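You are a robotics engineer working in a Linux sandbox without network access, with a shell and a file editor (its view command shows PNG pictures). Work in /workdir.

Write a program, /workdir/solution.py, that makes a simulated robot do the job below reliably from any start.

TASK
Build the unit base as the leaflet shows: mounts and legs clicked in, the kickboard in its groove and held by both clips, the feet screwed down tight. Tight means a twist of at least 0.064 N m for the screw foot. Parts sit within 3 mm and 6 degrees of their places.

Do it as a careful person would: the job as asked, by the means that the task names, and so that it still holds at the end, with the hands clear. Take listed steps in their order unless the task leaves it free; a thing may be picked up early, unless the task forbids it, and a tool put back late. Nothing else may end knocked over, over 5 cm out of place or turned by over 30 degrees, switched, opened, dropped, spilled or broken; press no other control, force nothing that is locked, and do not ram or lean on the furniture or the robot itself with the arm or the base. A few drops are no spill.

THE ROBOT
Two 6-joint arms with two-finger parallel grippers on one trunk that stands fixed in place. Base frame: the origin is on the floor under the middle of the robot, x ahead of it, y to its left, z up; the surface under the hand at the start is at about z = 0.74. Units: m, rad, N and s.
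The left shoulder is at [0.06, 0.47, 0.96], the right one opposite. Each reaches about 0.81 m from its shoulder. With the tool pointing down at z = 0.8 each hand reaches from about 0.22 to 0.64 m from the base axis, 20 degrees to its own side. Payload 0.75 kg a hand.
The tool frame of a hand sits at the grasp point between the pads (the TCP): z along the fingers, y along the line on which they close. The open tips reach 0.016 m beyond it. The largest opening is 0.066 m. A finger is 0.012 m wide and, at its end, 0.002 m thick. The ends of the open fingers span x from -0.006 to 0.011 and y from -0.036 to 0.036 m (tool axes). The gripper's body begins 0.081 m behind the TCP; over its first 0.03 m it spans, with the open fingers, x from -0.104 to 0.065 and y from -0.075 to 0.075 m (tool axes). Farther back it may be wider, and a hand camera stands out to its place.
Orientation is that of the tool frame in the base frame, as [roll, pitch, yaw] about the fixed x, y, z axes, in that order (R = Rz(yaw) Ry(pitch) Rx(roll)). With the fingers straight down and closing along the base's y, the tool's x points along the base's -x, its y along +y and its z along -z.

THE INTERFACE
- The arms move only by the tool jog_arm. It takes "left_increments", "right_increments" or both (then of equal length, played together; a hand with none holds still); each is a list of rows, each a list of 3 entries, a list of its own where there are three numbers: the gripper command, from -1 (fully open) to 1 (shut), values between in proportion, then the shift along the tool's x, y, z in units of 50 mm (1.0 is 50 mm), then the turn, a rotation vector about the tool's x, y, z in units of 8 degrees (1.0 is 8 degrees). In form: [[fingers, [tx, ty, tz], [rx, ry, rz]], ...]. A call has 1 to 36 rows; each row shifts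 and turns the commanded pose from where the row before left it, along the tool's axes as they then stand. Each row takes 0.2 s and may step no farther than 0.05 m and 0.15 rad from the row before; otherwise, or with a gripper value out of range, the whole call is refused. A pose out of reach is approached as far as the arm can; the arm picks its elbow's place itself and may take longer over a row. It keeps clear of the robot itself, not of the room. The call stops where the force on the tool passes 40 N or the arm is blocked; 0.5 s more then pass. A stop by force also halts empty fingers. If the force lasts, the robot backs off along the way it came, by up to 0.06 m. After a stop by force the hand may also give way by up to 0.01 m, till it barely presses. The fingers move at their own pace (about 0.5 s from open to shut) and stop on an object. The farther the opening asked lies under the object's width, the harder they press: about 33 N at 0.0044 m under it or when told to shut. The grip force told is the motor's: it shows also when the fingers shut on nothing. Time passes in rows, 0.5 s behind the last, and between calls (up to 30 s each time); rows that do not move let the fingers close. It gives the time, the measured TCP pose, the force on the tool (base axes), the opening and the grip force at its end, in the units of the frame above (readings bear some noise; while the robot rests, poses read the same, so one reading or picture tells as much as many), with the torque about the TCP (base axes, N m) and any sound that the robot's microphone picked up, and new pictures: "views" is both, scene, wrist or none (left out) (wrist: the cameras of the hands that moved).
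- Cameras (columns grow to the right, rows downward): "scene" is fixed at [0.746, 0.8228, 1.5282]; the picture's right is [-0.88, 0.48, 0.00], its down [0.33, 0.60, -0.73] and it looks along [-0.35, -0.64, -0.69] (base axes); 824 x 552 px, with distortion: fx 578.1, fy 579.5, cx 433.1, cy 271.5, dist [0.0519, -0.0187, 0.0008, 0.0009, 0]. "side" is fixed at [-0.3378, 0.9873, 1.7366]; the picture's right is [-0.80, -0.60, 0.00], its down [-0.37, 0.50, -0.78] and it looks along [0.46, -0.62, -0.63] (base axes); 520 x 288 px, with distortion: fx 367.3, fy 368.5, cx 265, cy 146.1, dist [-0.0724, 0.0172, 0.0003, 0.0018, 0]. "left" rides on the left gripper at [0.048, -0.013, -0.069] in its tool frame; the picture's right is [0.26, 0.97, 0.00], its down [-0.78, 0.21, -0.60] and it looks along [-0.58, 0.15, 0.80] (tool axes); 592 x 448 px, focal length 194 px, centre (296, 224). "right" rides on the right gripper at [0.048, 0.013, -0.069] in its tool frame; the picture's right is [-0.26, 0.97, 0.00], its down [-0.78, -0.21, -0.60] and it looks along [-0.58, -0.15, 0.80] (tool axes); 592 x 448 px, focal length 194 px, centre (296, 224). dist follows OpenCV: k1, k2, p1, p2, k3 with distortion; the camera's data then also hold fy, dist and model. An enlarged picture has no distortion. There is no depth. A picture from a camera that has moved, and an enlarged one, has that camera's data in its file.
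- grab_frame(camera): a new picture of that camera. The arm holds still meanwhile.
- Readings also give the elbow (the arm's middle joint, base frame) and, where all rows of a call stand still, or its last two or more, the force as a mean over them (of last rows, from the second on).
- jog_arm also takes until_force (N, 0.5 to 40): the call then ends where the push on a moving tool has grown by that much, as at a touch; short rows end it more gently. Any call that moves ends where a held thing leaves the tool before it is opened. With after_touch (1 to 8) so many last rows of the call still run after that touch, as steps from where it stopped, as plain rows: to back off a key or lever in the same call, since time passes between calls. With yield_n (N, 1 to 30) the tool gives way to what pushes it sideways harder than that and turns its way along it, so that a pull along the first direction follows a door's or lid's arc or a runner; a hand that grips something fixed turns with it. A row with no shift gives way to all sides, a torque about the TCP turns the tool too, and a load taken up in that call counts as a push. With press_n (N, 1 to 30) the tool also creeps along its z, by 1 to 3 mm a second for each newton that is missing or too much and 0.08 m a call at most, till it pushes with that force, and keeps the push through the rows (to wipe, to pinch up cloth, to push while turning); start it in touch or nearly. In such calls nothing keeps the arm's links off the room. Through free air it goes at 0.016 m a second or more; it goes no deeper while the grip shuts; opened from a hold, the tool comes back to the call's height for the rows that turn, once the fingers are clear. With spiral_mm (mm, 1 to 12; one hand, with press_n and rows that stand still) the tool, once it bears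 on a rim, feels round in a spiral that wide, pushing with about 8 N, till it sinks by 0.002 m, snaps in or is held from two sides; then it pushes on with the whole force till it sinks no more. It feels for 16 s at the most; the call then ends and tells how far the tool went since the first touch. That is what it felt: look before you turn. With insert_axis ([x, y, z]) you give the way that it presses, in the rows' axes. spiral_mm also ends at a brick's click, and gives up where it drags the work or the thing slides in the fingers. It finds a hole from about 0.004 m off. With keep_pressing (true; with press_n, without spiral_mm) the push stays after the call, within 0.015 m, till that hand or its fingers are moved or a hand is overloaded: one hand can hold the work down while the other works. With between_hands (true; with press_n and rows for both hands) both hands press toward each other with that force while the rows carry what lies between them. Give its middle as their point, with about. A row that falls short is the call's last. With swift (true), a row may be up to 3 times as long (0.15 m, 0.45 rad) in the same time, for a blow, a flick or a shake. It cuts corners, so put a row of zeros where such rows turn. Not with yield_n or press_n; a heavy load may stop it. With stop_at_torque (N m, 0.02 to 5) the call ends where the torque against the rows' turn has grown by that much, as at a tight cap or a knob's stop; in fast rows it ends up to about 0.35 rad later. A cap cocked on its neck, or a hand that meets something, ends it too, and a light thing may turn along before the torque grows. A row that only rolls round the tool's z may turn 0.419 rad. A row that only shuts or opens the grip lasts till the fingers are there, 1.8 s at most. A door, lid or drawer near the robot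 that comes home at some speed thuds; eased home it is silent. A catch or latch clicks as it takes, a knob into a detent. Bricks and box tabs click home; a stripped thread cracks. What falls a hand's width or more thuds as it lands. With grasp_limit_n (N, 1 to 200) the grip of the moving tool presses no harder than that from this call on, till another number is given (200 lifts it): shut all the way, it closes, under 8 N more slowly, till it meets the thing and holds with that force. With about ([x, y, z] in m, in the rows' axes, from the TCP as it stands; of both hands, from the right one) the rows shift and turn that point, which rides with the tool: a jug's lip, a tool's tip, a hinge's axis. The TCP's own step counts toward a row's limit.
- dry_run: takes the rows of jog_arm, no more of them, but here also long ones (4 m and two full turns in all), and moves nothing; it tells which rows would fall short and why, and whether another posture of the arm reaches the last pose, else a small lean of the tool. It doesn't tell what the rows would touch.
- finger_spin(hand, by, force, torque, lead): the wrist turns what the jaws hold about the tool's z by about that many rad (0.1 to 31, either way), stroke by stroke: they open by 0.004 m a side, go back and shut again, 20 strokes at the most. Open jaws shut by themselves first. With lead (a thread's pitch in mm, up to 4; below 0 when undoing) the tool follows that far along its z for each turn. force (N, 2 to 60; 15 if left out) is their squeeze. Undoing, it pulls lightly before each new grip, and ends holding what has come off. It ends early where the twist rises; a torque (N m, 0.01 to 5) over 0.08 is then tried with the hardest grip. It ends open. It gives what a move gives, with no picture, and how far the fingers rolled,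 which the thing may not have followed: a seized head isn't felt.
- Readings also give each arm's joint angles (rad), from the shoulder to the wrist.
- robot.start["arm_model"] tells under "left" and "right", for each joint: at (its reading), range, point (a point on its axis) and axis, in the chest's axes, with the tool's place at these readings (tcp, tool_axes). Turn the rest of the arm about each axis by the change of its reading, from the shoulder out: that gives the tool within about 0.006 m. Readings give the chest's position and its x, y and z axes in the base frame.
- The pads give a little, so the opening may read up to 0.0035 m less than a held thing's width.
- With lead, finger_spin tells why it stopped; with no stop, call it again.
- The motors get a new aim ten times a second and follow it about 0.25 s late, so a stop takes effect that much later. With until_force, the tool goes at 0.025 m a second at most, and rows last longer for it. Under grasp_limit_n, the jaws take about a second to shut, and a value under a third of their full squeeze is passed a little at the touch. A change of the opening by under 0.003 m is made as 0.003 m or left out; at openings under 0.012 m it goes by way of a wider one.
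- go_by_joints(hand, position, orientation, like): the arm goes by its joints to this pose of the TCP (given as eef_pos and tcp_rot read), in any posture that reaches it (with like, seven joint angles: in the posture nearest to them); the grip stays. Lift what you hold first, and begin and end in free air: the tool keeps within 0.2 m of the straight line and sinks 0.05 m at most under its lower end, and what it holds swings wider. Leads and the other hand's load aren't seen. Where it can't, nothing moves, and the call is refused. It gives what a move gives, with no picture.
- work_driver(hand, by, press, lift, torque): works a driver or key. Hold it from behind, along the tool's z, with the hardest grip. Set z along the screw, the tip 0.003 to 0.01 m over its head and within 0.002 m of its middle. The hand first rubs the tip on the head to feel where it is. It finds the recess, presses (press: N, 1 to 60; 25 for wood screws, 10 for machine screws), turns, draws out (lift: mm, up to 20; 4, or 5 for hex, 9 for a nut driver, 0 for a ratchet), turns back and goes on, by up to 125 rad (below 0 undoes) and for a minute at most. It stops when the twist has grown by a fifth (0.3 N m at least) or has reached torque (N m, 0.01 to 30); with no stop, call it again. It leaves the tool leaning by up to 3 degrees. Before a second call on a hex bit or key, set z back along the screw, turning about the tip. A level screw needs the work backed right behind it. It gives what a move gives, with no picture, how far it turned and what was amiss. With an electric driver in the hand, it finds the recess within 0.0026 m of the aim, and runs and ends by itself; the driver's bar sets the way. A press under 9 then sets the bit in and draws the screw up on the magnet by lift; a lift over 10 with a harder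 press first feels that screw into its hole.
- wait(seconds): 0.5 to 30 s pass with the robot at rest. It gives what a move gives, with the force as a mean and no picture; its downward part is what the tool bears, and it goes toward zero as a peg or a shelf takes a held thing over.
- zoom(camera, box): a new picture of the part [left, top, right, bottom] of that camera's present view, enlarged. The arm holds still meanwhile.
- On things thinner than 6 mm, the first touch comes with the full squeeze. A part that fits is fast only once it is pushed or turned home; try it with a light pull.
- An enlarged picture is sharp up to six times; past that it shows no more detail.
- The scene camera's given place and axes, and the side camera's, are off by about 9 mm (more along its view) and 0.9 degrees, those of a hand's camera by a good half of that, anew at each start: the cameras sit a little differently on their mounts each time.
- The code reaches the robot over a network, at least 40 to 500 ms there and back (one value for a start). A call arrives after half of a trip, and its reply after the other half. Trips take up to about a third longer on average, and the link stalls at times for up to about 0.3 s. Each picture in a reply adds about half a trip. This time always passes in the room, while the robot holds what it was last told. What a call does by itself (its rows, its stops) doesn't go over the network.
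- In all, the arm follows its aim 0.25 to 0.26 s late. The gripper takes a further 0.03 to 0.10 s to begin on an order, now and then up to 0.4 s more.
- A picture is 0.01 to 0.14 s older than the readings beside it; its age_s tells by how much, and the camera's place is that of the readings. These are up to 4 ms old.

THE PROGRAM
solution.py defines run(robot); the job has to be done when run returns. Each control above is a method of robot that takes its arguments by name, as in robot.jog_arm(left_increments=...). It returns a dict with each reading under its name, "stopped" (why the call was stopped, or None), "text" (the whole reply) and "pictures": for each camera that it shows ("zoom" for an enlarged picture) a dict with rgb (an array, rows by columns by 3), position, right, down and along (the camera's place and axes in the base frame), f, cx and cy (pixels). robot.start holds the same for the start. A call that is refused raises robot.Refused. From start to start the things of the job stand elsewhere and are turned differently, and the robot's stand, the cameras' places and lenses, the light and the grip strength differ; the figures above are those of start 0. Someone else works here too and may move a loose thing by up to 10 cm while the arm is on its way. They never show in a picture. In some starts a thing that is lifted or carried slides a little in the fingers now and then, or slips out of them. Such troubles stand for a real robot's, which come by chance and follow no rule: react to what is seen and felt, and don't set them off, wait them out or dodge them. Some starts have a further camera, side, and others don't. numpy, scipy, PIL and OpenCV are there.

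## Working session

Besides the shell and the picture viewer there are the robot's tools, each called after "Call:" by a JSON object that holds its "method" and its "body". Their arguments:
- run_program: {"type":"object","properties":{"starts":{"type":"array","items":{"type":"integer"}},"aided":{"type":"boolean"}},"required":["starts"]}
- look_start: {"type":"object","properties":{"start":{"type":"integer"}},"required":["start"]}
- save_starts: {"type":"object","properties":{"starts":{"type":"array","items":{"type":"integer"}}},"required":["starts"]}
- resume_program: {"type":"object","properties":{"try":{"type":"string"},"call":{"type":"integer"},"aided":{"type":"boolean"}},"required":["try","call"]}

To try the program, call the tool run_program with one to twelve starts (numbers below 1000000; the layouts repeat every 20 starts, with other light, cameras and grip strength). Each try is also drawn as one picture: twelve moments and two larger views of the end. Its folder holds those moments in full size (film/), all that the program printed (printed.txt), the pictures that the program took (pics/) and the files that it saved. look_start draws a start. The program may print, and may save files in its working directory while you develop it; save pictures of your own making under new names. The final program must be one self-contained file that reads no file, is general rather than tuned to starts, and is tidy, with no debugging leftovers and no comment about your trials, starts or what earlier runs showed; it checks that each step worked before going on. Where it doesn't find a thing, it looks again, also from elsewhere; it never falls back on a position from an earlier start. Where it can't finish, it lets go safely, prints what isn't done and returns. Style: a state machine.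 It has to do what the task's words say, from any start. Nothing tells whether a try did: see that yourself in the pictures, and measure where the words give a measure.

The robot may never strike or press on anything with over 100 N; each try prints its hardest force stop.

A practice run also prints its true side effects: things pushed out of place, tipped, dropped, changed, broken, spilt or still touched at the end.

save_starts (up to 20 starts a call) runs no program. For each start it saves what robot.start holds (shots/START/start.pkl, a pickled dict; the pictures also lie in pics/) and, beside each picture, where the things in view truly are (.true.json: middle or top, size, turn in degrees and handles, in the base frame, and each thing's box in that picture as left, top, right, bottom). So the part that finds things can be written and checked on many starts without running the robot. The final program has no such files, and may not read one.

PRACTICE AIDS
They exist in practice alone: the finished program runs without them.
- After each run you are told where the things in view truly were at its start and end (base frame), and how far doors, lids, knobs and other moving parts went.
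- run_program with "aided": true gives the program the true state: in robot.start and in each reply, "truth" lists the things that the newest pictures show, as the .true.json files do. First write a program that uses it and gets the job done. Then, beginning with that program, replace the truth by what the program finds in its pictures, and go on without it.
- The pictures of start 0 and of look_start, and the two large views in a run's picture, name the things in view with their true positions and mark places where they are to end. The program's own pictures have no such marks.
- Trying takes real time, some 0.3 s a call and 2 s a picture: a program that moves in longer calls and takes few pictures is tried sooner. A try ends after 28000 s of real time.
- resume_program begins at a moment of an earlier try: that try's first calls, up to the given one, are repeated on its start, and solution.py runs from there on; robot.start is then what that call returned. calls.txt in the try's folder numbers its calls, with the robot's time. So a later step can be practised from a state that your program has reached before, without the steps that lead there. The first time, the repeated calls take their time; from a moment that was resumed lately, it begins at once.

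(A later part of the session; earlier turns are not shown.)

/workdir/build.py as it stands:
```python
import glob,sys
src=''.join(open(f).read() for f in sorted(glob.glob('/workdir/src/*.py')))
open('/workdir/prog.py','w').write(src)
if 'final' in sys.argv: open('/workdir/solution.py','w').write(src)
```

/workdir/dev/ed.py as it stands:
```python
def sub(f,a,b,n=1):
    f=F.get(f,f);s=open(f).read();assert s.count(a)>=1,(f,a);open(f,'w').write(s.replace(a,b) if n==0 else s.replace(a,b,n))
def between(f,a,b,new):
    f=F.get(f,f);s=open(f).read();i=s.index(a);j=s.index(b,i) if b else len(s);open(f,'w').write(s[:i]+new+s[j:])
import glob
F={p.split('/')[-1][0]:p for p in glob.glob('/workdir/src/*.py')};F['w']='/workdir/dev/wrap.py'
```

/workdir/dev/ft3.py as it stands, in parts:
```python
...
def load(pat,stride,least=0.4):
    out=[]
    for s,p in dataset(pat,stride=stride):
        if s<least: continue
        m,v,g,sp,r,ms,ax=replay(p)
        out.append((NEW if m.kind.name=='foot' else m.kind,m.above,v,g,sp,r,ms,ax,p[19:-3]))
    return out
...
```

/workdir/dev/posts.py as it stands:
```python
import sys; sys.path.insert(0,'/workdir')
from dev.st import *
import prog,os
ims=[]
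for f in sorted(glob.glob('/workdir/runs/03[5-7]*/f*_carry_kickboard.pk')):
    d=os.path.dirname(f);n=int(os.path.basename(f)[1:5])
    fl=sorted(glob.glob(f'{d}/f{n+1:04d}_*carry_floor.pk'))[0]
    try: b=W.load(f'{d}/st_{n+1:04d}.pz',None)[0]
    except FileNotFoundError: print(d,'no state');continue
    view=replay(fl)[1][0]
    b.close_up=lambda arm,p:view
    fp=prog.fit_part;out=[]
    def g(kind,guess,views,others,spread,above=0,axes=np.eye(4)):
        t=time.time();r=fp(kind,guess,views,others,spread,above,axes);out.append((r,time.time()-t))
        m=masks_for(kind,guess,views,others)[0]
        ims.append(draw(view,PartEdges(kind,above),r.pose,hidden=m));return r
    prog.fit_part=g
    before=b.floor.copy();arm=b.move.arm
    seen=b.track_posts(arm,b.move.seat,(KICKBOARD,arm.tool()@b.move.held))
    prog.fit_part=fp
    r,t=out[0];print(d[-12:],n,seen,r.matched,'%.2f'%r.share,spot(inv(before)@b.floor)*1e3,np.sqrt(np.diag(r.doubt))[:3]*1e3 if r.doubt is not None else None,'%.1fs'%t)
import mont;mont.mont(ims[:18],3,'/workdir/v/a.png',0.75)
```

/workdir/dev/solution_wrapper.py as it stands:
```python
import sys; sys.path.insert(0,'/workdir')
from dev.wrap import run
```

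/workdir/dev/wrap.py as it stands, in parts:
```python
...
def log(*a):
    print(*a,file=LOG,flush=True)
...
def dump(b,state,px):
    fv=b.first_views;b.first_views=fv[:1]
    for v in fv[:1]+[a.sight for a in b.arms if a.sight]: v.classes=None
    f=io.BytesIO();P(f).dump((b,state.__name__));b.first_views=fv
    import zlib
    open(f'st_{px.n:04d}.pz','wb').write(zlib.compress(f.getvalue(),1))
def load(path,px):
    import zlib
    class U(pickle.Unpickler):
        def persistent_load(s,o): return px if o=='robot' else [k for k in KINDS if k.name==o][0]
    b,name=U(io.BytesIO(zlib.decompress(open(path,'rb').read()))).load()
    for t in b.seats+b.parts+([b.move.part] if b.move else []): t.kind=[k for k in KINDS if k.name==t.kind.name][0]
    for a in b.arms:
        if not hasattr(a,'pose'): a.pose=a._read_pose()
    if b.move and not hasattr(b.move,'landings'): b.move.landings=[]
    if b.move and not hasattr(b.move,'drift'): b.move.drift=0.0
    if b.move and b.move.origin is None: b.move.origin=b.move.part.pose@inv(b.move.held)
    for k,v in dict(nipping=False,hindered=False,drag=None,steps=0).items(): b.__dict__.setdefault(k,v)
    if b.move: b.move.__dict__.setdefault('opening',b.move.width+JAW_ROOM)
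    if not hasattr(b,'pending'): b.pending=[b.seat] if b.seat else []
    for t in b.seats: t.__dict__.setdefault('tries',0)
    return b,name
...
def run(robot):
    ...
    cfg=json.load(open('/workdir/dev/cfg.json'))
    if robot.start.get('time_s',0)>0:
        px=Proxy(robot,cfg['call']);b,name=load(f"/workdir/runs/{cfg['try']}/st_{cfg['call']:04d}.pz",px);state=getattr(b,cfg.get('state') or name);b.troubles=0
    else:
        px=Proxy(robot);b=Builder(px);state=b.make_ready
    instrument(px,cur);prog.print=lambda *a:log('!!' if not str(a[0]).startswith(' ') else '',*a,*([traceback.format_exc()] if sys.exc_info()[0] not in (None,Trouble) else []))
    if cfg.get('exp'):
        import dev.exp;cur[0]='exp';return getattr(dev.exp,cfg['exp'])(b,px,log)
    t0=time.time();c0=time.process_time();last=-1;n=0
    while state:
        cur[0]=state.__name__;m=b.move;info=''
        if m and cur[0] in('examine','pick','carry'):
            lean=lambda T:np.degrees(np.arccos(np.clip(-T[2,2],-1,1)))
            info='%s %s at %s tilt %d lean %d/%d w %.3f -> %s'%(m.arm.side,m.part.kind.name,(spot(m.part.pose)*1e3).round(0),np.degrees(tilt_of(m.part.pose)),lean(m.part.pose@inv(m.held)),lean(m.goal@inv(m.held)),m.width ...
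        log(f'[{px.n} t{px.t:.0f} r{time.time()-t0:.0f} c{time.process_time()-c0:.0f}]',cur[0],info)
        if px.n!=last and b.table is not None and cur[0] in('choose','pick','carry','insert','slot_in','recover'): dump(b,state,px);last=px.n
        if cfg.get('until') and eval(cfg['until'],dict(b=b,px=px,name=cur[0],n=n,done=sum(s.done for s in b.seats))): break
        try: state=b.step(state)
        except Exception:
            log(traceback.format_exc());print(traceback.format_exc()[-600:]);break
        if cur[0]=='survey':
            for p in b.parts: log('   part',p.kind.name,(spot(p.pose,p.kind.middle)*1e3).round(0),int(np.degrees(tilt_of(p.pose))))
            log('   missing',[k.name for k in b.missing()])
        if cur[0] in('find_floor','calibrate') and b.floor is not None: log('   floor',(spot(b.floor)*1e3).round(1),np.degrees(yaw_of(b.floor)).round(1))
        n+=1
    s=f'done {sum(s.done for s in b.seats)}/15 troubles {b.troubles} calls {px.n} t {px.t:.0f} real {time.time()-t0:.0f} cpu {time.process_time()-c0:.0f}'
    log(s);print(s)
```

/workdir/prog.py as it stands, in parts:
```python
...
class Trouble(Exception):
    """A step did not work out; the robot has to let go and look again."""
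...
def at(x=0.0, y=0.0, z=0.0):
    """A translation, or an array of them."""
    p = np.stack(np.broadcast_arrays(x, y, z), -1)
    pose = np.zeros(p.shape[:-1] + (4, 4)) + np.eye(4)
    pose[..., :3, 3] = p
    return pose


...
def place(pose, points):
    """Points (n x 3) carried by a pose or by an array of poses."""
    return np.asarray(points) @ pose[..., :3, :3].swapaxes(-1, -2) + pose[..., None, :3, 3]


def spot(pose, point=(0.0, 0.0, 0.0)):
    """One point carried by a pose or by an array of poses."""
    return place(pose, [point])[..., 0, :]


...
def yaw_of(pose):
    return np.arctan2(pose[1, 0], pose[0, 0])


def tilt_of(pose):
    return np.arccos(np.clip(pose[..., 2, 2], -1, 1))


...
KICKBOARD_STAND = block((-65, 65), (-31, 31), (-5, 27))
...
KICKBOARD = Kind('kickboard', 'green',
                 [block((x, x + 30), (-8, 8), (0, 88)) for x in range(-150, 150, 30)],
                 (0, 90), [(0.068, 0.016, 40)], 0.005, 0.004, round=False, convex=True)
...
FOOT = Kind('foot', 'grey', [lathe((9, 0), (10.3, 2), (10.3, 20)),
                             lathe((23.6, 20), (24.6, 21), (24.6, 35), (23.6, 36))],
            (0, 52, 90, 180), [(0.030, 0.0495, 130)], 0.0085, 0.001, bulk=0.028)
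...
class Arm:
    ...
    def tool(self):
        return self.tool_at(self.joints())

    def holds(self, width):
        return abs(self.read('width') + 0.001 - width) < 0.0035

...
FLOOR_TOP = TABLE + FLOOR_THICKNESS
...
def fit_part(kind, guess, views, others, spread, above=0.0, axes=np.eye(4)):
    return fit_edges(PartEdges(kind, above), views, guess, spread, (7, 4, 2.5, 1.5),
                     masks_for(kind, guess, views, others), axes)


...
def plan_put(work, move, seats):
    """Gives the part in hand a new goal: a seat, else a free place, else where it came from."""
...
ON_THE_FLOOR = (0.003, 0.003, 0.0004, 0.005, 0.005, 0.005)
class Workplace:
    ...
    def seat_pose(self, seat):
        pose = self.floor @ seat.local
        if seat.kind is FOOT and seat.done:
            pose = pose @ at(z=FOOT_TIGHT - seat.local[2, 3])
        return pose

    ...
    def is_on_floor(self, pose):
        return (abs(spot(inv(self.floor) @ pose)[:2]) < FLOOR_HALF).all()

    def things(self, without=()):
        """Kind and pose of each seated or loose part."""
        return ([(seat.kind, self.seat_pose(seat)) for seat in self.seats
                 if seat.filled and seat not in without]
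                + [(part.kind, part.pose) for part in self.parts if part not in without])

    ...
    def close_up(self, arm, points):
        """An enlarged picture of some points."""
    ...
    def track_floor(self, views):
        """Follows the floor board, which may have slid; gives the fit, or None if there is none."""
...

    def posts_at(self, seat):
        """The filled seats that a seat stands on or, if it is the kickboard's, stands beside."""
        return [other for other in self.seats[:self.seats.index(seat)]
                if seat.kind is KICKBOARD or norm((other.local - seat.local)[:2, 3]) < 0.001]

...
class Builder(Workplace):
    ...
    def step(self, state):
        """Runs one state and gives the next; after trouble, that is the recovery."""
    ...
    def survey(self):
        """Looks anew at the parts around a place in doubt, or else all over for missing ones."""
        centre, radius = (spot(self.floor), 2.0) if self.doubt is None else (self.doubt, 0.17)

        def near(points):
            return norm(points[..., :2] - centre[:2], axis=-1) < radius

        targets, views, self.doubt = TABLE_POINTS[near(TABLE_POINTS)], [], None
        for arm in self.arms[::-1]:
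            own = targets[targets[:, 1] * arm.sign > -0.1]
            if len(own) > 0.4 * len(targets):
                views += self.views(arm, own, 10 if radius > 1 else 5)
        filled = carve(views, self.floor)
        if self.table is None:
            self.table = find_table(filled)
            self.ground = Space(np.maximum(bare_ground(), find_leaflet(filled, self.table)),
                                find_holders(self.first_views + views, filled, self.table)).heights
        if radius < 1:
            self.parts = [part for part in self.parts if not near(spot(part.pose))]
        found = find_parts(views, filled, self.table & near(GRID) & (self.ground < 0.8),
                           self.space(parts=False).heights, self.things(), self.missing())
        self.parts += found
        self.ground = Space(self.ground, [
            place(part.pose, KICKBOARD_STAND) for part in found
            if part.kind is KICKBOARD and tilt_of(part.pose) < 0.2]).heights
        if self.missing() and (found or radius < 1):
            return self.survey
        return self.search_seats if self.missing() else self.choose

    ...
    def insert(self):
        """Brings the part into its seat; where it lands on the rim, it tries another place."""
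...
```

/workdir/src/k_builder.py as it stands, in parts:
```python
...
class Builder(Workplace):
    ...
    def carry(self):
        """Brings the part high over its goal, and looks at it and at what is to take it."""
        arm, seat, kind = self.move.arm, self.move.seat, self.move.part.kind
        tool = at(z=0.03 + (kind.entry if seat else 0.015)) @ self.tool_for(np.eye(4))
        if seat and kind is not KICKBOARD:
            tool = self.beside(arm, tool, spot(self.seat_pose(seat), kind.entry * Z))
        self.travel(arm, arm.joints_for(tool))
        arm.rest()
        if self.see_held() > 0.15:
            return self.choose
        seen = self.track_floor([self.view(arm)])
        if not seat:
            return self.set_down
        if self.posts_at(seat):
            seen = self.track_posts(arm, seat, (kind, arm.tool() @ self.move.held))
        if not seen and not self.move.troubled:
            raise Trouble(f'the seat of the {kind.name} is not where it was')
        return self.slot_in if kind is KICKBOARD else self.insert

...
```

View /workdir/v/a.png

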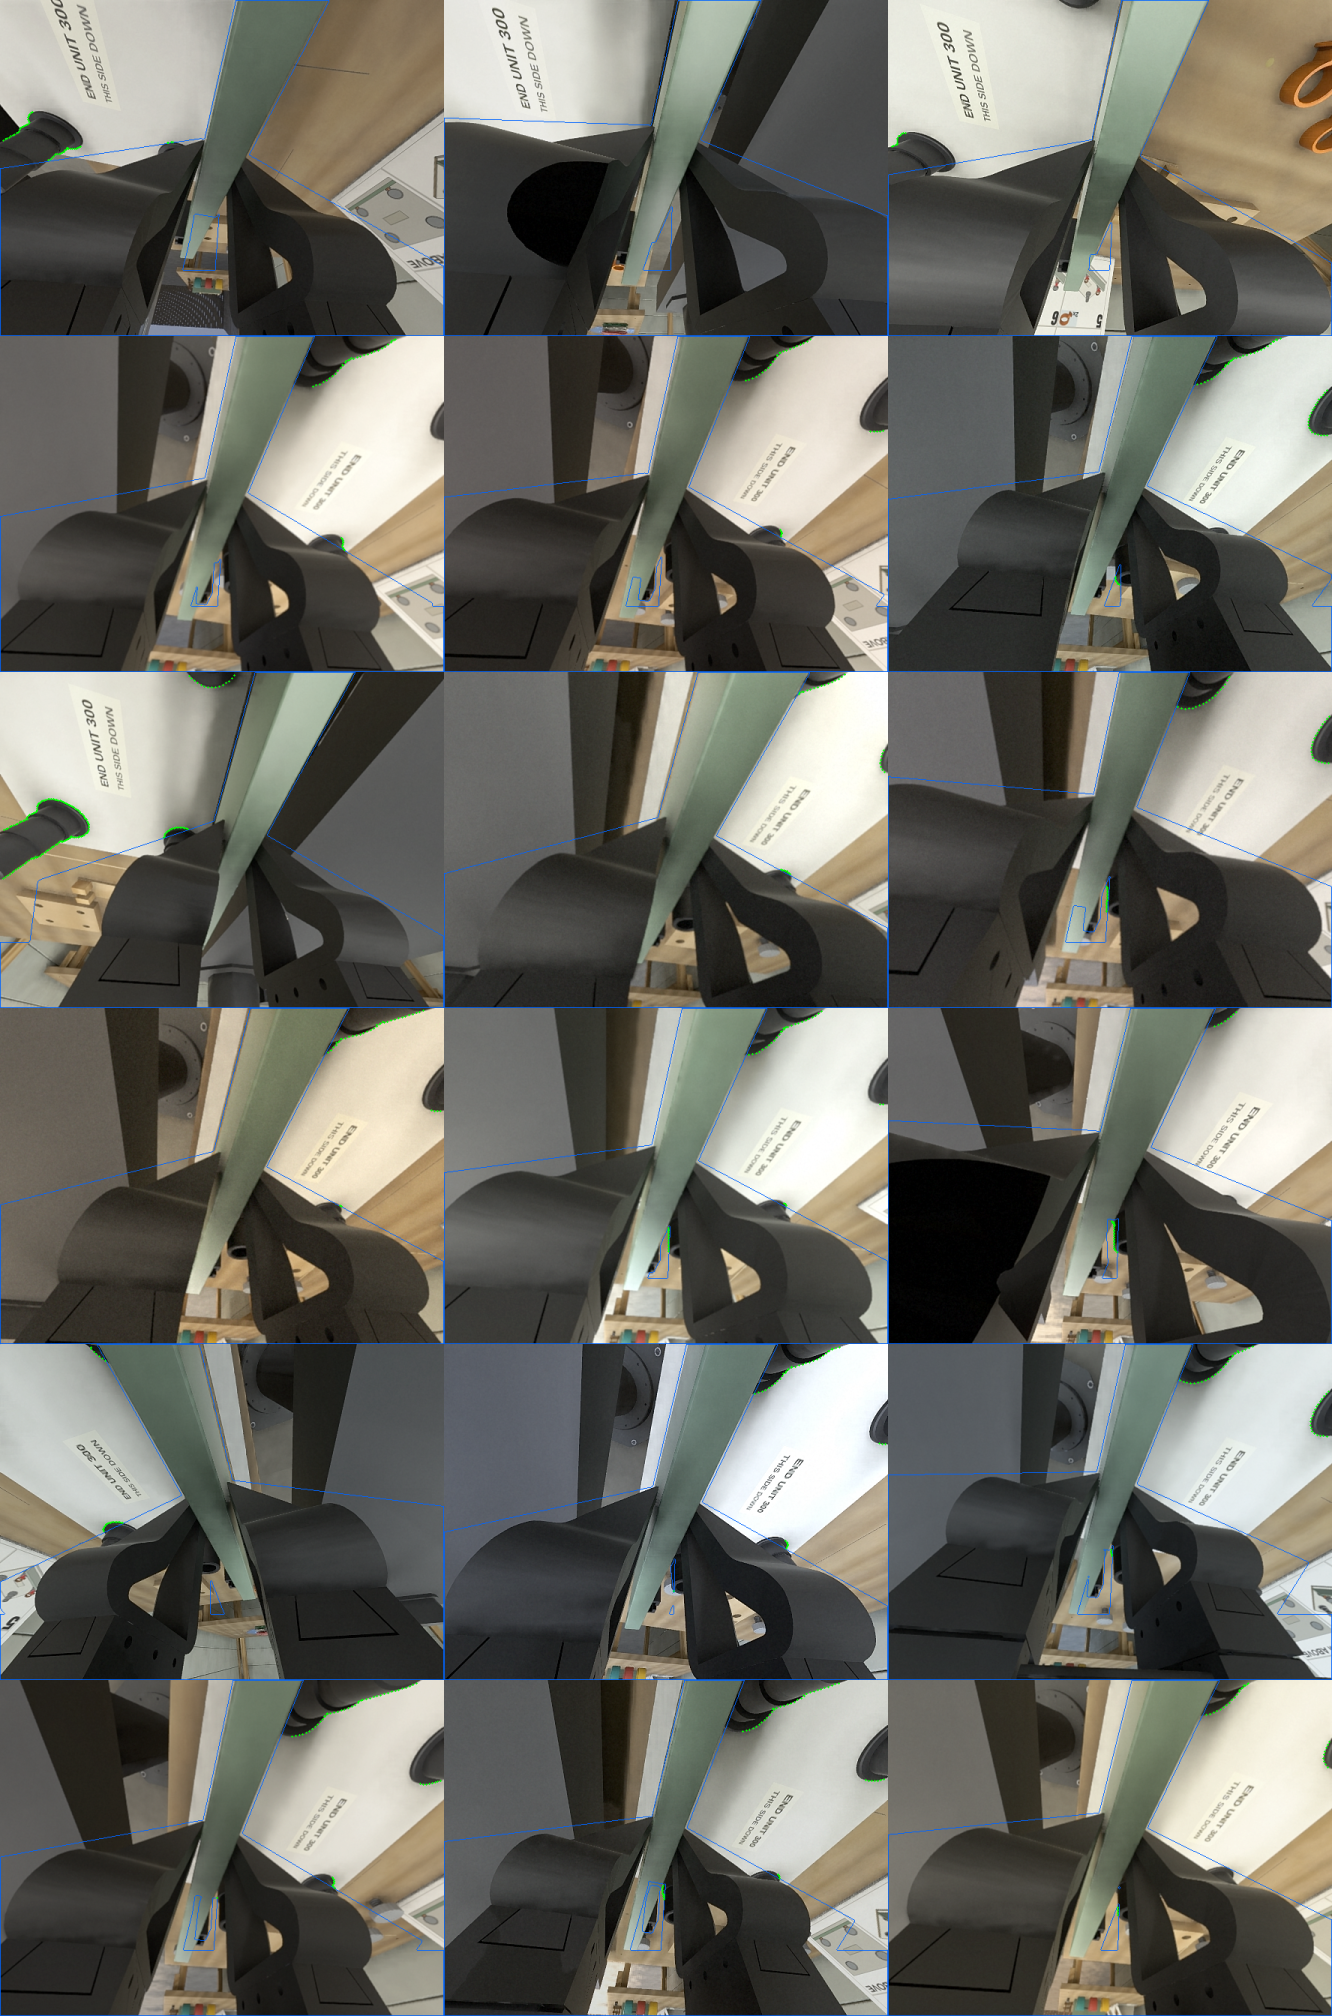

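```bash
cd /workdir/dev && export OMP_NUM_THREADS=1 && cat > e41.py <<'E'
from ed import *
between('h',"    def posts_at(self, seat):","",'''    def track_seat(self, arm, seat, held):
        """Follows the floor board by its edges and by the posts of mount and leg at a seat.

        Tells whether it is where it was; the posts decide, where enough of them is in view.
        """
        edges = self.track_floor([self.view(arm)])
        seats = [other for other in self.seats[:self.seats.index(seat)]
                 if seat.kind is KICKBOARD or norm((other.local - seat.local)[:2, 3]) < 0.001]
        if not seats:
            return bool(edges)
        main = seat if seat.kind is KICKBOARD else seats[:2][-1]
        pieces = [place(inv(main.local) @ other.local, piece)
                  for other in seats for piece in other.kind.pieces]
        posts = replace(seats[:2][-1].kind, pieces=pieces)
        pose, top = self.seat_pose(main), posts.holds[0][0] * Z
        view = self.close_up(arm, place(pose, posts.corners))
        others = self.things(without=seats) + [held]
        fit = fit_part(posts, pose, [view], others, ON_THE_FLOOR, FLOOR_TOP)
        if fit.share > 0.6 and fit.matched > 20:
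            self.floor = at(*spot(fit.pose, top) - spot(pose, top)) @ self.floor
            return True
        return bool(edges) and fit.expected < 30
''')
between('k',"        seen = self.track_floor([self.view(arm)])\n        if not seat:","        return self.slot_in if",'''        if not seat:
            self.track_floor([self.view(arm)])
            return self.set_down
        seen = self.track_seat(arm, seat, (kind, arm.tool() @ self.move.held))
        if not seen and not self.move.troubled:
            raise Trouble(f'the seat of the {kind.name} is not where it was')
''')
sub('w',"for k,v in dict(nipping=False,","for k,v in dict(setbacks=0,nipping=False,")
E
python3 e41.py && cd .. && python3 build.py && awk 'length>100{print FILENAME": "FNR}' src/*.py; sed -i 's/b.close_up=lambda arm,p:view/b.close_up=lambda arm,p:view;b.view=lambda arm:view/; s/b.track_posts(/b.track_seat(/' dev/posts.py && python3 dev/posts.py; grep -n "below\|track_post" src/*.py; sed -n '/def carry/,/def lower/p' src/k_builder.py
```

```text
035_start130 854 True 50 0.94 [-0.55 -0.41  0.08] [0.95 0.93 0.38] 0.1s
035_start132 978 True 0 0.00 [0. 0. 0.] None 0.0s
035_start133 844 True 12 0.92 [0. 0. 0.] [1.31 1.57 0.39] 0.1s
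035_start134 975 True 39 0.91 [-0.31 -0.24 -0.04] [0.23 0.35 0.36] 0.1s
035_start138 905 True 34 0.92 [-0.18 -0.08 -0.06] [0.26 0.26 0.38] 0.1s
035_start139 819 True 60 0.97 [-0.02  0.05 -0.1 ] [0.21 0.13 0.25] 0.1s
036_start140 942 True 146 0.95 [0.55 0.22 0.13] [0.18 0.21 0.32] 0.1s
036_start143 925 True 31 0.97 [ 0.06 -0.35  0.06] [0.38 0.44 0.37] 0.1s
036_start144 835 True 56 0.97 [ 0.41  0.07 -0.08] [0.25 0.11 0.32] 0.1s
036_start145 869 True 38 0.86 [ 0.24  0.48 -0.09] [0.31 0.33 0.39] 0.1s
036_start148 965 True 40 0.78 [-0.16 -0.12 -0.  ] [0.26 0.13 0.33] 0.1s
037_start147 805 True 29 0.91 [ 0.23  0.13 -0.23] [0.52 0.15 0.3 ] 0.0s
037_start147 956 True 22 0.92 [-0.38 -0.25  0.05] [0.88 0.38 0.38] 0.1s
037_start149 902 True 41 0.95 [ 0.3   0.03 -0.06] [0.21 0.26 0.3 ] 0.1s
037_start151 986 True 50 0.93 [ 0.05 -0.05  0.03] [0.17 0.15 0.37] 0.1s
037_start156 730 True 60 0.95 [ 0.17 -0.13 -0.03] [0.18 0.25 0.35] 0.1s
037_start164 844 True 54 0.92 [-0.12 -0.18 -0.09] [0.22 0.13 0.34] 0.1s
037_start175 749 True 34 0.94 [-0.11  0.19  0.05] [0.3  0.15 0.38] 0.1s
src/c_arm.py:217:        self.goal, below = self.within_range(self.joints_for(at(z=[0, -0.008]) @ tool))
src/c_arm.py:218:        self.bearing = np.where(below >= self.goal, 1.0, -1.0)
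src/c_arm.py:219:        run_up = self.bearing * RUN_UP + below - self.goal
src/c_arm.py:225:            goal, self.goal = self.goal, 2 * self.goal - below
    def carry(self):
        """Brings the part high over its goal, and looks at it and at what is to take it."""
        arm, seat, kind = self.move.arm, self.move.seat, self.move.part.kind
        tool = at(z=0.03 + (kind.entry if seat else 0.015)) @ self.tool_for(np.eye(4))
        if seat and kind is not KICKBOARD:
            tool = self.beside(arm, tool, spot(self.seat_pose(seat), kind.entry * Z))
        self.travel(arm, arm.joints_for(tool))
        arm.rest()
        if self.see_held() > 0.15:
            return self.choose
        if not seat:
            self.track_floor([self.view(arm)])
            return self.set_down
        seen = self.track_seat(arm, seat, (kind, arm.tool() @ self.move.held))
        if not seen and not self.move.troubled:
            raise Trouble(f'the seat of the {kind.name} is not where it was')
        return self.slot_in if kind is KICKBOARD else self.insert

    def set_down(self):
        """Stands or lays the part at a free place; after trouble, it is then looked at anew."""
        move = self.move
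        clear = 0.036 if move.troubled or move.part.kind is KICKBOARD else 0.006
        move.arm.settle(at(z=clear) @ self.tool_for(np.eye(4)),
                        spot(move.held, move.part.kind.middle), 0.001)
        self.lower(self.floor @ move.goal, np.arange(clear - 0.0067, -0.001, -0.006))
        move.part.pose = at(z=-self.height()) @ move.arm.tool() @ move.held
        self.parts.append(move.part)
        if move.troubled:
            self.doubt = spot(move.part.pose)
        return self.release

    def lower(self, goal, heights):
```

```bash
cd /workdir && export OMP_NUM_THREADS=1 && cat > dev/kput.py <<'E'
import sys; sys.path.insert(0,'/workdir')
from dev.st import *
import prog,os
for f in sorted(glob.glob('/workdir/runs/03[5-7]*/f*_carry_kickboard.pk')):
    d=os.path.dirname(f);n=int(os.path.basename(f)[1:5])
    b=W.load(f'{d}/st_{n+1:04d}.pz',None)[0];t=time.time()
    plan_put(b,b.move,[])
    G=b.floor@b.move.goal
    print(d[-12:],'goal',(spot(G)*1e3).round(),np.degrees(yaw_of(G)).round(),'local',(spot(b.move.goal)*1e3).round(),'%.1f'%(time.time()-t))
E
python3 dev/kput.py; cp dev/solution_wrapper.py solution.py; cat dev/cfg.json
```

```text
035_start130 goal [438. 142. 758.] 170.0 local [  0. -55.   0.] 0.1
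035_start132 goal [353.   2. 758.] 85.0 local [45. 10. -0.] 0.1
035_start133 goal [352.   7. 758.] 89.0 local [ 0. 10.  0.] 0.1
035_start134 goal [362.  28. 758.] -82.0 local [-0. 10.  0.] 0.1
035_start138 goal [355.   6. 757.] -83.0 local [-45.  10.   0.] 0.1
035_start139 goal [363.   7. 758.] -85.0 local [-0. 10.  0.] 0.1
036_start140 goal [360. 230. 740.] 180.0 local [-213.   22.  -18.] 0.1
036_start143 goal [360.  11. 758.] -87.0 local [-0. 10. -0.] 0.1
036_start144 goal [362. -29. 758.] 179.0 local [-0. 10.  0.] 0.1
036_start145 goal [368.  10. 758.] -90.0 local [-0. 10. -0.] 0.1
036_start148 goal [359.  25. 758.] -89.0 local [-0. 10. -0.] 0.1
037_start147 goal [378.  13. 758.] -4.0 local [ 0. 10.  0.] 0.1
037_start147 goal [375.  -2. 758.] -94.0 local [-45.  10.   0.] 0.1
037_start149 goal [358.  45. 758.] -84.0 local [-45.  10.   0.] 0.1
037_start151 goal [371.  36. 758.] -84.0 local [90. 10.  0.] 0.1
037_start156 goal [385.   1. 758.] -91.0 local [ 0. 10.  0.] 0.1
037_start164 goal [364. -29. 758.] 178.0 local [ 0. 10. -0.] 0.1
037_start175 goal [379.   8. 758.] -2.0 local [-0. 10.  0.] 0.1
{"until":"b.troubles>7 or px.n>2600"}
```

```bash
cd /workdir/dev && export OMP_NUM_THREADS=1 && cat > e42.py <<'E'
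from ed import *
sub('k',"""            place(part.pose, KICKBOARD_STAND) for part in found
            if part.kind is KICKBOARD and tilt_of(part.pose) < 0.2]).heights
""","""            place(part.pose, KICKBOARD_STAND) for part in found if part.kind is KICKBOARD
            and tilt_of(part.pose) < 0.2 and not self.is_on_floor(part.pose)]).heights
""")
sub('w',"        try: state=b.step(state)\n","""        code=cfg.get('inject',{}).get(os.getcwd().split('start')[-1])
        if code:
            env=dict(globals(),b=b,name=cur[0],mem=mem,state=state,m=m);exec(code,env)
            if env['state'] is not state: log('INJECTED');state=env['state'];continue
        try: state=b.step(state)
""")
sub('w',"last=-1;n=0","last=-1;n=0;mem={}")
import json
json.dump({"until":"b.troubles>9 or px.n>2800","inject":{
"214":"if name=='slot_in' and not mem: mem[1]=1;m.failures=4;state=b.choose",
"218":"if name=='insert' and m.part.kind is FOOT and not mem: mem[1]=1;m.failures=2;state=b.choose"}},open('cfg.json','w'))
E
python3 e42.py && cd .. && python3 build.py && python3 -c "import solution" && awk 'length>100{print FILENAME": "FNR}' src/*.py
```

```text
(no output)
```

Call:
{"method": "run_program", "body": {"starts": [202,210,213,214,218,219]}}

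```text
start 202: the program ran to its end; ended at 2871 s after 1565 calls; force stops 0; side effects: none; picture: runs/039_start202/film.png
truly, at the start (base frame, m): unit floor middle [0.51, -0.053, 0.749], turned -87.0 degrees; kickboard middle [0.411, 0.158, 0.789], turned 175.0 degrees; kickboard clip middle [0.354, 0.409, 0.748], turned -166.0 degrees; kickboard clip middle [0.374, 0.302, 0.748], turned 162.0 degrees; leg mount middle [0.455, 0.343, 0.764], turned -92.0 degrees; unit leg middle [0.317, -0.246, 0.782], turned -95.0 degrees; screw foot middle [0.283, -0.484, 0.758], turned 23.0 degrees; leg mount middle [0.453, 0.257, 0.764], turned -92.0 degrees; unit leg middle [0.317, -0.167, 0.782], turned -87.0 degrees; screw foot middle [0.467, -0.557, 0.758], turned -163.0 degrees; leg mount middle [0.593, 0.461, 0.757], turned -143.0 degrees; unit leg middle [0.443, -0.276, 0.758], turned 151.0 degrees; screw foot middle [0.304, -0.336, 0.758], turned 10.0 degrees; leg mount middle [0.62, 0.159, 0.757], turned -110.0 degrees; unit leg middle [0.641, -0.298, 0.758], turned 103.0 degrees; screw foot middle [0.561, -0.325, 0.759], turned 142.0 degrees
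truly, at the end (base frame, m): unit floor middle [0.352, -0.045, 0.749], turned -83.0 degrees; kickboard middle [0.245, -0.059, 0.797], turned -83.0 degrees; kickboard clip middle [0.29, -0.153, 0.822], turned -83.0 degrees; kickboard clip middle [0.265, 0.045, 0.822], turned -82.0 degrees; leg mount middle [0.272, 0.046, 0.765], turned -114.0 degrees; unit leg middle [0.297, -0.153, 0.805], turned -87.0 degrees; screw foot middle [0.272, 0.046, 0.845], turned 95.0 degrees; leg mount middle [0.297, -0.153, 0.765], turned -115.0 degrees; unit leg middle [0.454, -0.133, 0.805], turned -144.0 degrees; screw foot middle [0.454, -0.133, 0.845], turned -115.0 degrees; leg mount middle [0.454, -0.133, 0.765], turned 90.0 degrees; unit leg middle [0.428, 0.066, 0.805], turned -28.0 degrees; screw foot middle [0.297, -0.153, 0.845], turned 26.0 degrees; leg mount middle [0.428, 0.066, 0.765], turned -3.0 degrees; unit leg middle [0.272, 0.046, 0.805], turned -95.0 degrees; screw foot middle [0.428, 0.066, 0.845], turned 141.0 degrees
done 15/15 troubles 1 calls 1565 t 2871 real 2599 cpu 147

start 210: the program ran to its end; ended at 1636 s after 814 calls; force stops 0; side effects: none; picture: runs/039_start210/film.png
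truly, at the start (base frame, m): unit floor middle [0.5, 0.101, 0.749], turned 81.0 degrees; kickboard middle [0.517, 0.323, 0.789], turned 178.0 degrees; kickboard clip middle [0.395, 0.563, 0.748], turned 21.0 degrees; kickboard clip middle [0.345, 0.417, 0.748], turned 13.0 degrees; leg mount middle [0.499, 0.498, 0.764], turned -79.0 degrees; unit leg middle [0.349, -0.129, 0.758], turned -28.0 degrees; screw foot middle [0.345, -0.332, 0.758], turned -150.0 degrees; leg mount middle [0.516, 0.414, 0.764], turned -79.0 degrees; unit leg middle [0.468, -0.114, 0.782], turned -92.0 degrees; screw foot middle [0.663, -0.329, 0.758], turned 133.0 degrees; leg mount middle [0.712, 0.52, 0.757], turned 123.0 degrees; unit leg middle [0.558, -0.129, 0.758], turned -8.0 degrees; screw foot middle [0.579, -0.378, 0.758], turned 15.0 degrees; leg mount middle [0.6, 0.43, 0.764], turned -79.0 degrees; unit leg middle [0.705, -0.186, 0.758], turned -164.0 degrees; screw foot middle [0.387, -0.247, 0.758], turned 142.0 degrees
truly, at the end (base frame, m): unit floor middle [0.418, 0.142, 0.749], turned 84.0 degrees; kickboard middle [0.517, 0.323, 0.789], turned 178.0 degrees; kickboard clip middle [0.395, 0.563, 0.748], turned 21.0 degrees; kickboard clip middle [0.345, 0.417, 0.748], turned 13.0 degrees; leg mount middle [0.338, 0.25, 0.765], turned -114.0 degrees; unit leg middle [0.495, 0.235, 0.805], turned -61.0 degrees; screw foot middle [0.345, -0.332, 0.758], turned -150.0 degrees; leg mount middle [0.318, 0.051, 0.765], turned -130.0 degrees; unit leg middle [0.318, 0.051, 0.805], turned -69.0 degrees; screw foot middle [0.663, -0.329, 0.758], turned 133.0 degrees; leg mount middle [0.476, 0.036, 0.765], turned 76.0 degrees; unit leg middle [0.338, 0.25, 0.805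], turned -55.0 degrees; screw foot middle [0.579, -0.378, 0.758], turned 15.0 degrees; leg mount middle [0.495, 0.235, 0.765], turned -81.0 degrees; unit leg middle [0.705, -0.186, 0.758], turned -164.0 degrees; screw foot middle [0.387, -0.247, 0.758], turned 142.0 degrees
done 7/15 troubles 10 calls 814 t 1636 real 1361 cpu 210

start 213: the program ran to its end; ended at 2595 s after 1500 calls; force stops 0; side effects: none; picture: runs/039_start213/film.png
truly, at the start (base frame, m): unit floor middle [0.432, 0.016, 0.749], turned 177.0 degrees; kickboard middle [0.467, 0.211, 0.789], turned 175.0 degrees; kickboard clip middle [0.267, 0.327, 0.748], turned -68.0 degrees; kickboard clip middle [0.307, 0.405, 0.748], turned -71.0 degrees; leg mount middle [0.483, 0.399, 0.764], turned -88.0 degrees; unit leg middle [0.265, -0.217, 0.782], turned -116.0 degrees; screw foot middle [0.665, -0.393, 0.758], turned 11.0 degrees; leg mount middle [0.485, 0.313, 0.764], turned -88.0 degrees; unit leg middle [0.381, -0.221, 0.758], turned -5.0 degrees; screw foot middle [0.291, -0.414, 0.758], turned -141.0 degrees; leg mount middle [0.444, 0.509, 0.757], turned -3.0 degrees; unit leg middle [0.492, -0.224, 0.758], turned -129.0 degrees; screw foot middle [0.619, -0.307, 0.758], turned -59.0 degrees; leg mount middle [0.571, 0.315, 0.764], turned -88.0 degrees; unit leg middle [0.552, -0.228, 0.782], turned -84.0 degrees; screw foot middle [0.272, -0.327, 0.758], turned 137.0 degrees
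truly, at the end (base frame, m): unit floor middle [0.345, 0.028, 0.749], turned 174.0 degrees; kickboard middle [0.357, 0.135, 0.797], turned 174.0 degrees; kickboard clip middle [0.452, 0.092, 0.822], turned 174.0 degrees; kickboard clip middle [0.253, 0.114, 0.822], turned 174.0 degrees; leg mount middle [0.235, -0.05, 0.765], turned -149.0 degrees; unit leg middle [0.235, -0.05, 0.805], turned -105.0 degrees; screw foot middle [0.253, 0.107, 0.845], turned 61.0 degrees; leg mount middle [0.452, 0.084, 0.765], turned -69.0 degrees; unit leg middle [0.253, 0.107, 0.805], turned -56.0 degrees; screw foot middle [0.452, 0.084, 0.845], turned 127.0 degrees; leg mount middle [0.434, -0.073, 0.765], turned -74.0 degrees; unit leg middle [0.452, 0.084, 0.805], turned -32.0 degrees; screw foot middle [0.434, -0.073, 0.845], turned -43.0 degrees; leg mount middle [0.253, 0.107, 0.765], turned -133.0 degrees; unit leg middle [0.434, -0.073, 0.805], turned -69.0 degrees; screw foot middle [0.235, -0.05, 0.845], turned 143.0 degrees
done 15/15 troubles 0 calls 1500 t 2595 real 2314 cpu 132

start 214: the program ran to its end; ended at 3584 s after 1774 calls; force stops 0; side effects: none; picture: runs/039_start214/film.png
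truly, at the start (base frame, m): unit floor middle [0.482, 0.107, 0.749], turned -86.0 degrees; kickboard middle [0.411, 0.316, 0.789], turned -177.0 degrees; kickboard clip middle [0.329, 0.566, 0.748], turned -32.0 degrees; kickboard clip middle [0.323, 0.451, 0.748], turned -21.0 degrees; leg mount middle [0.438, 0.494, 0.764], turned -85.0 degrees; unit leg middle [0.301, -0.05, 0.758], turned 82.0 degrees; screw foot middle [0.508, -0.338, 0.759], turned 27.0 degrees; leg mount middle [0.445, 0.408, 0.764], turned -85.0 degrees; unit leg middle [0.376, -0.092, 0.758], turned -138.0 degrees; screw foot middle [0.294, -0.285, 0.758], turned 91.0 degrees; leg mount middle [0.705, 0.569, 0.757], turned -75.0 degrees; unit leg middle [0.464, -0.115, 0.782], turned -116.0 degrees; screw foot middle [0.345, -0.208, 0.758], turned 64.0 degrees; leg mount middle [0.708, 0.373, 0.757], turned -36.0 degrees; unit leg middle [0.62, -0.21, 0.758], turned -130.0 degrees; screw foot middle [0.542, -0.125, 0.758], turned -41.0 degrees
truly, at the end (base frame, m): unit floor middle [0.344, -0.002, 0.749], turned -84.0 degrees; kickboard middle [0.237, -0.014, 0.797], turned -84.0 degrees; kickboard clip middle [0.259, 0.089, 0.822], turned -83.0 degrees; kickboard clip middle [0.28, -0.11, 0.822], turned -83.0 degrees; leg mount middle [0.265, 0.09, 0.765], turned -119.0 degrees; unit leg middle [0.265, 0.09, 0.805], turned -31.0 degrees; screw foot middle [0.265, 0.09, 0.845], turned 148.0 degrees; leg mount middle [0.287, -0.109, 0.765], turned -129.0 degrees; unit leg middle [0.423, 0.107, 0.805], turned -37.0 degrees; screw foot middle [0.287, -0.109, 0.845], turned 89.0 degrees; leg mount middle [0.423, 0.107, 0.765], turned -53.0 degrees; unit leg middle [0.287, -0.109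, 0.805], turned -108.0 degrees; screw foot middle [0.423, 0.107, 0.845], turned -36.0 degrees; leg mount middle [0.444, -0.092, 0.765], turned -47.0 degrees; unit leg middle [0.444, -0.092, 0.805], turned -39.0 degrees; screw foot middle [0.444, -0.092, 0.845], turned -87.0 degrees
done 15/15 troubles 0 calls 1774 t 3584 real 3100 cpu 168

start 218: the program ran to its end; ended at 2749 s after 1628 calls; force stops 0; side effects: none; picture: runs/039_start218/film.png
truly, at the start (base frame, m): unit floor middle [0.492, -0.046, 0.749], turned -86.0 degrees; kickboard middle [0.465, 0.171, 0.789], turned 173.0 degrees; kickboard clip middle [0.285, 0.434, 0.748], turned -108.0 degrees; kickboard clip middle [0.364, 0.282, 0.748], turned -129.0 degrees; leg mount middle [0.459, 0.357, 0.764], turned -96.0 degrees; unit leg middle [0.314, -0.309, 0.758], turned 120.0 degrees; screw foot middle [0.339, -0.483, 0.758], turned 14.0 degrees; leg mount middle [0.45, 0.271, 0.764], turned -96.0 degrees; unit leg middle [0.286, -0.138, 0.782], turned -67.0 degrees; screw foot middle [0.65, -0.374, 0.758], turned -162.0 degrees; leg mount middle [0.519, 0.472, 0.757], turned 47.0 degrees; unit leg middle [0.442, -0.275, 0.782], turned -75.0 degrees; screw foot middle [0.515, -0.351, 0.762], turned -90.0 degrees; leg mount middle [0.718, 0.303, 0.757], turned -121.0 degrees; unit leg middle [0.615, -0.26, 0.758], turned -169.0 degrees; screw foot middle [0.456, -0.53, 0.758], turned -162.0 degrees
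truly, at the end (base frame, m): unit floor middle [0.358, -0.041, 0.749], turned -84.0 degrees; kickboard middle [0.251, -0.051, 0.797], turned -84.0 degrees; kickboard clip middle [0.294, -0.149, 0.822], turned -85.0 degrees; kickboard clip middle [0.273, 0.051, 0.822], turned -86.0 degrees; leg mount middle [0.28, 0.051, 0.765], turned -132.0 degrees; unit leg middle [0.28, 0.051, 0.805], turned 175.0 degrees; screw foot middle [0.437, 0.068, 0.845], turned -50.0 degrees; leg mount middle [0.301, -0.147, 0.765], turned -130.0 degrees; unit leg middle [0.458, -0.131, 0.805], turned -70.0 degrees; screw foot middle [0.28, 0.051, 0.845], turned -106.0 degrees; leg mount middle [0.437, 0.068, 0.765], turned 31.0 degrees; unit leg middle [0.301, -0.147, 0.805], turned -63.0 degrees; screw foot middle [0.458, -0.131, 0.845], turned -59.0 degrees; leg mount middle [0.458, -0.131, 0.765], turned -166.0 degrees; unit leg middle [0.437, 0.068, 0.805], turned 166.0 degrees; screw foot middle [0.301, -0.147, 0.845], turned -94.0 degrees
done 15/15 troubles 0 calls 1628 t 2749 real 2434 cpu 145

start 219: the program ran to its end; ended at 2573 s after 1470 calls; force stops 0; side effects: none; picture: runs/039_start219/film.png
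truly, at the start (base frame, m): unit floor middle [0.477, 0.108, 0.749], turned -96.0 degrees; kickboard middle [0.42, 0.319, 0.789], turned 179.0 degrees; kickboard clip middle [0.404, 0.607, 0.748], turned 147.0 degrees; kickboard clip middle [0.28, 0.439, 0.748], turned -86.0 degrees; leg mount middle [0.623, 0.602, 0.757], turned 87.0 degrees; unit leg middle [0.311, -0.126, 0.758], turned -73.0 degrees; screw foot middle [0.502, -0.421, 0.758], turned -160.0 degrees; leg mount middle [0.458, 0.418, 0.764], turned -98.0 degrees; unit leg middle [0.38, -0.129, 0.782], turned -114.0 degrees; screw foot middle [0.562, -0.329, 0.758], turned -84.0 degrees; leg mount middle [0.555, 0.492, 0.764], turned -98.0 degrees; unit leg middle [0.454, -0.139, 0.782], turned -93.0 degrees; screw foot middle [0.502, -0.218, 0.762], turned -89.0 degrees; leg mount middle [0.543, 0.407, 0.764], turned -98.0 degrees; unit leg middle [0.605, -0.177, 0.758], turned 6.0 degrees; screw foot middle [0.317, -0.217, 0.758], turned 81.0 degrees
truly, at the end (base frame, m): unit floor middle [0.337, 0.01, 0.749], turned -91.0 degrees; kickboard middle [0.229, 0.014, 0.797], turned -91.0 degrees; kickboard clip middle [0.264, 0.112, 0.822], turned -94.0 degrees; kickboard clip middle [0.26, -0.088, 0.822], turned -93.0 degrees; leg mount middle [0.425, -0.092, 0.765], turned 28.0 degrees; unit leg middle [0.429, 0.108, 0.805], turned -70.0 degrees; screw foot middle [0.271, 0.111, 0.845], turned -153.0 degrees; leg mount middle [0.429, 0.108, 0.765], turned -125.0 degrees; unit leg middle [0.267, -0.089, 0.805], turned -109.0 degrees; screw foot middle [0.429, 0.108, 0.845], turned 2.0 degrees; leg mount middle [0.271, 0.111, 0.765], turned -132.0 degrees; unit leg middle [0.425, -0.092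, 0.805], turned -86.0 degrees; screw foot middle [0.267, -0.089, 0.845], turned -67.0 degrees; leg mount middle [0.267, -0.089, 0.765], turned -151.0 degrees; unit leg middle [0.271, 0.111, 0.805], turned -178.0 degrees; screw foot middle [0.425, -0.092, 0.845], turned 76.0 degrees
done 15/15 troubles 0 calls 1470 t 2572 real 2285 cpu 133
```

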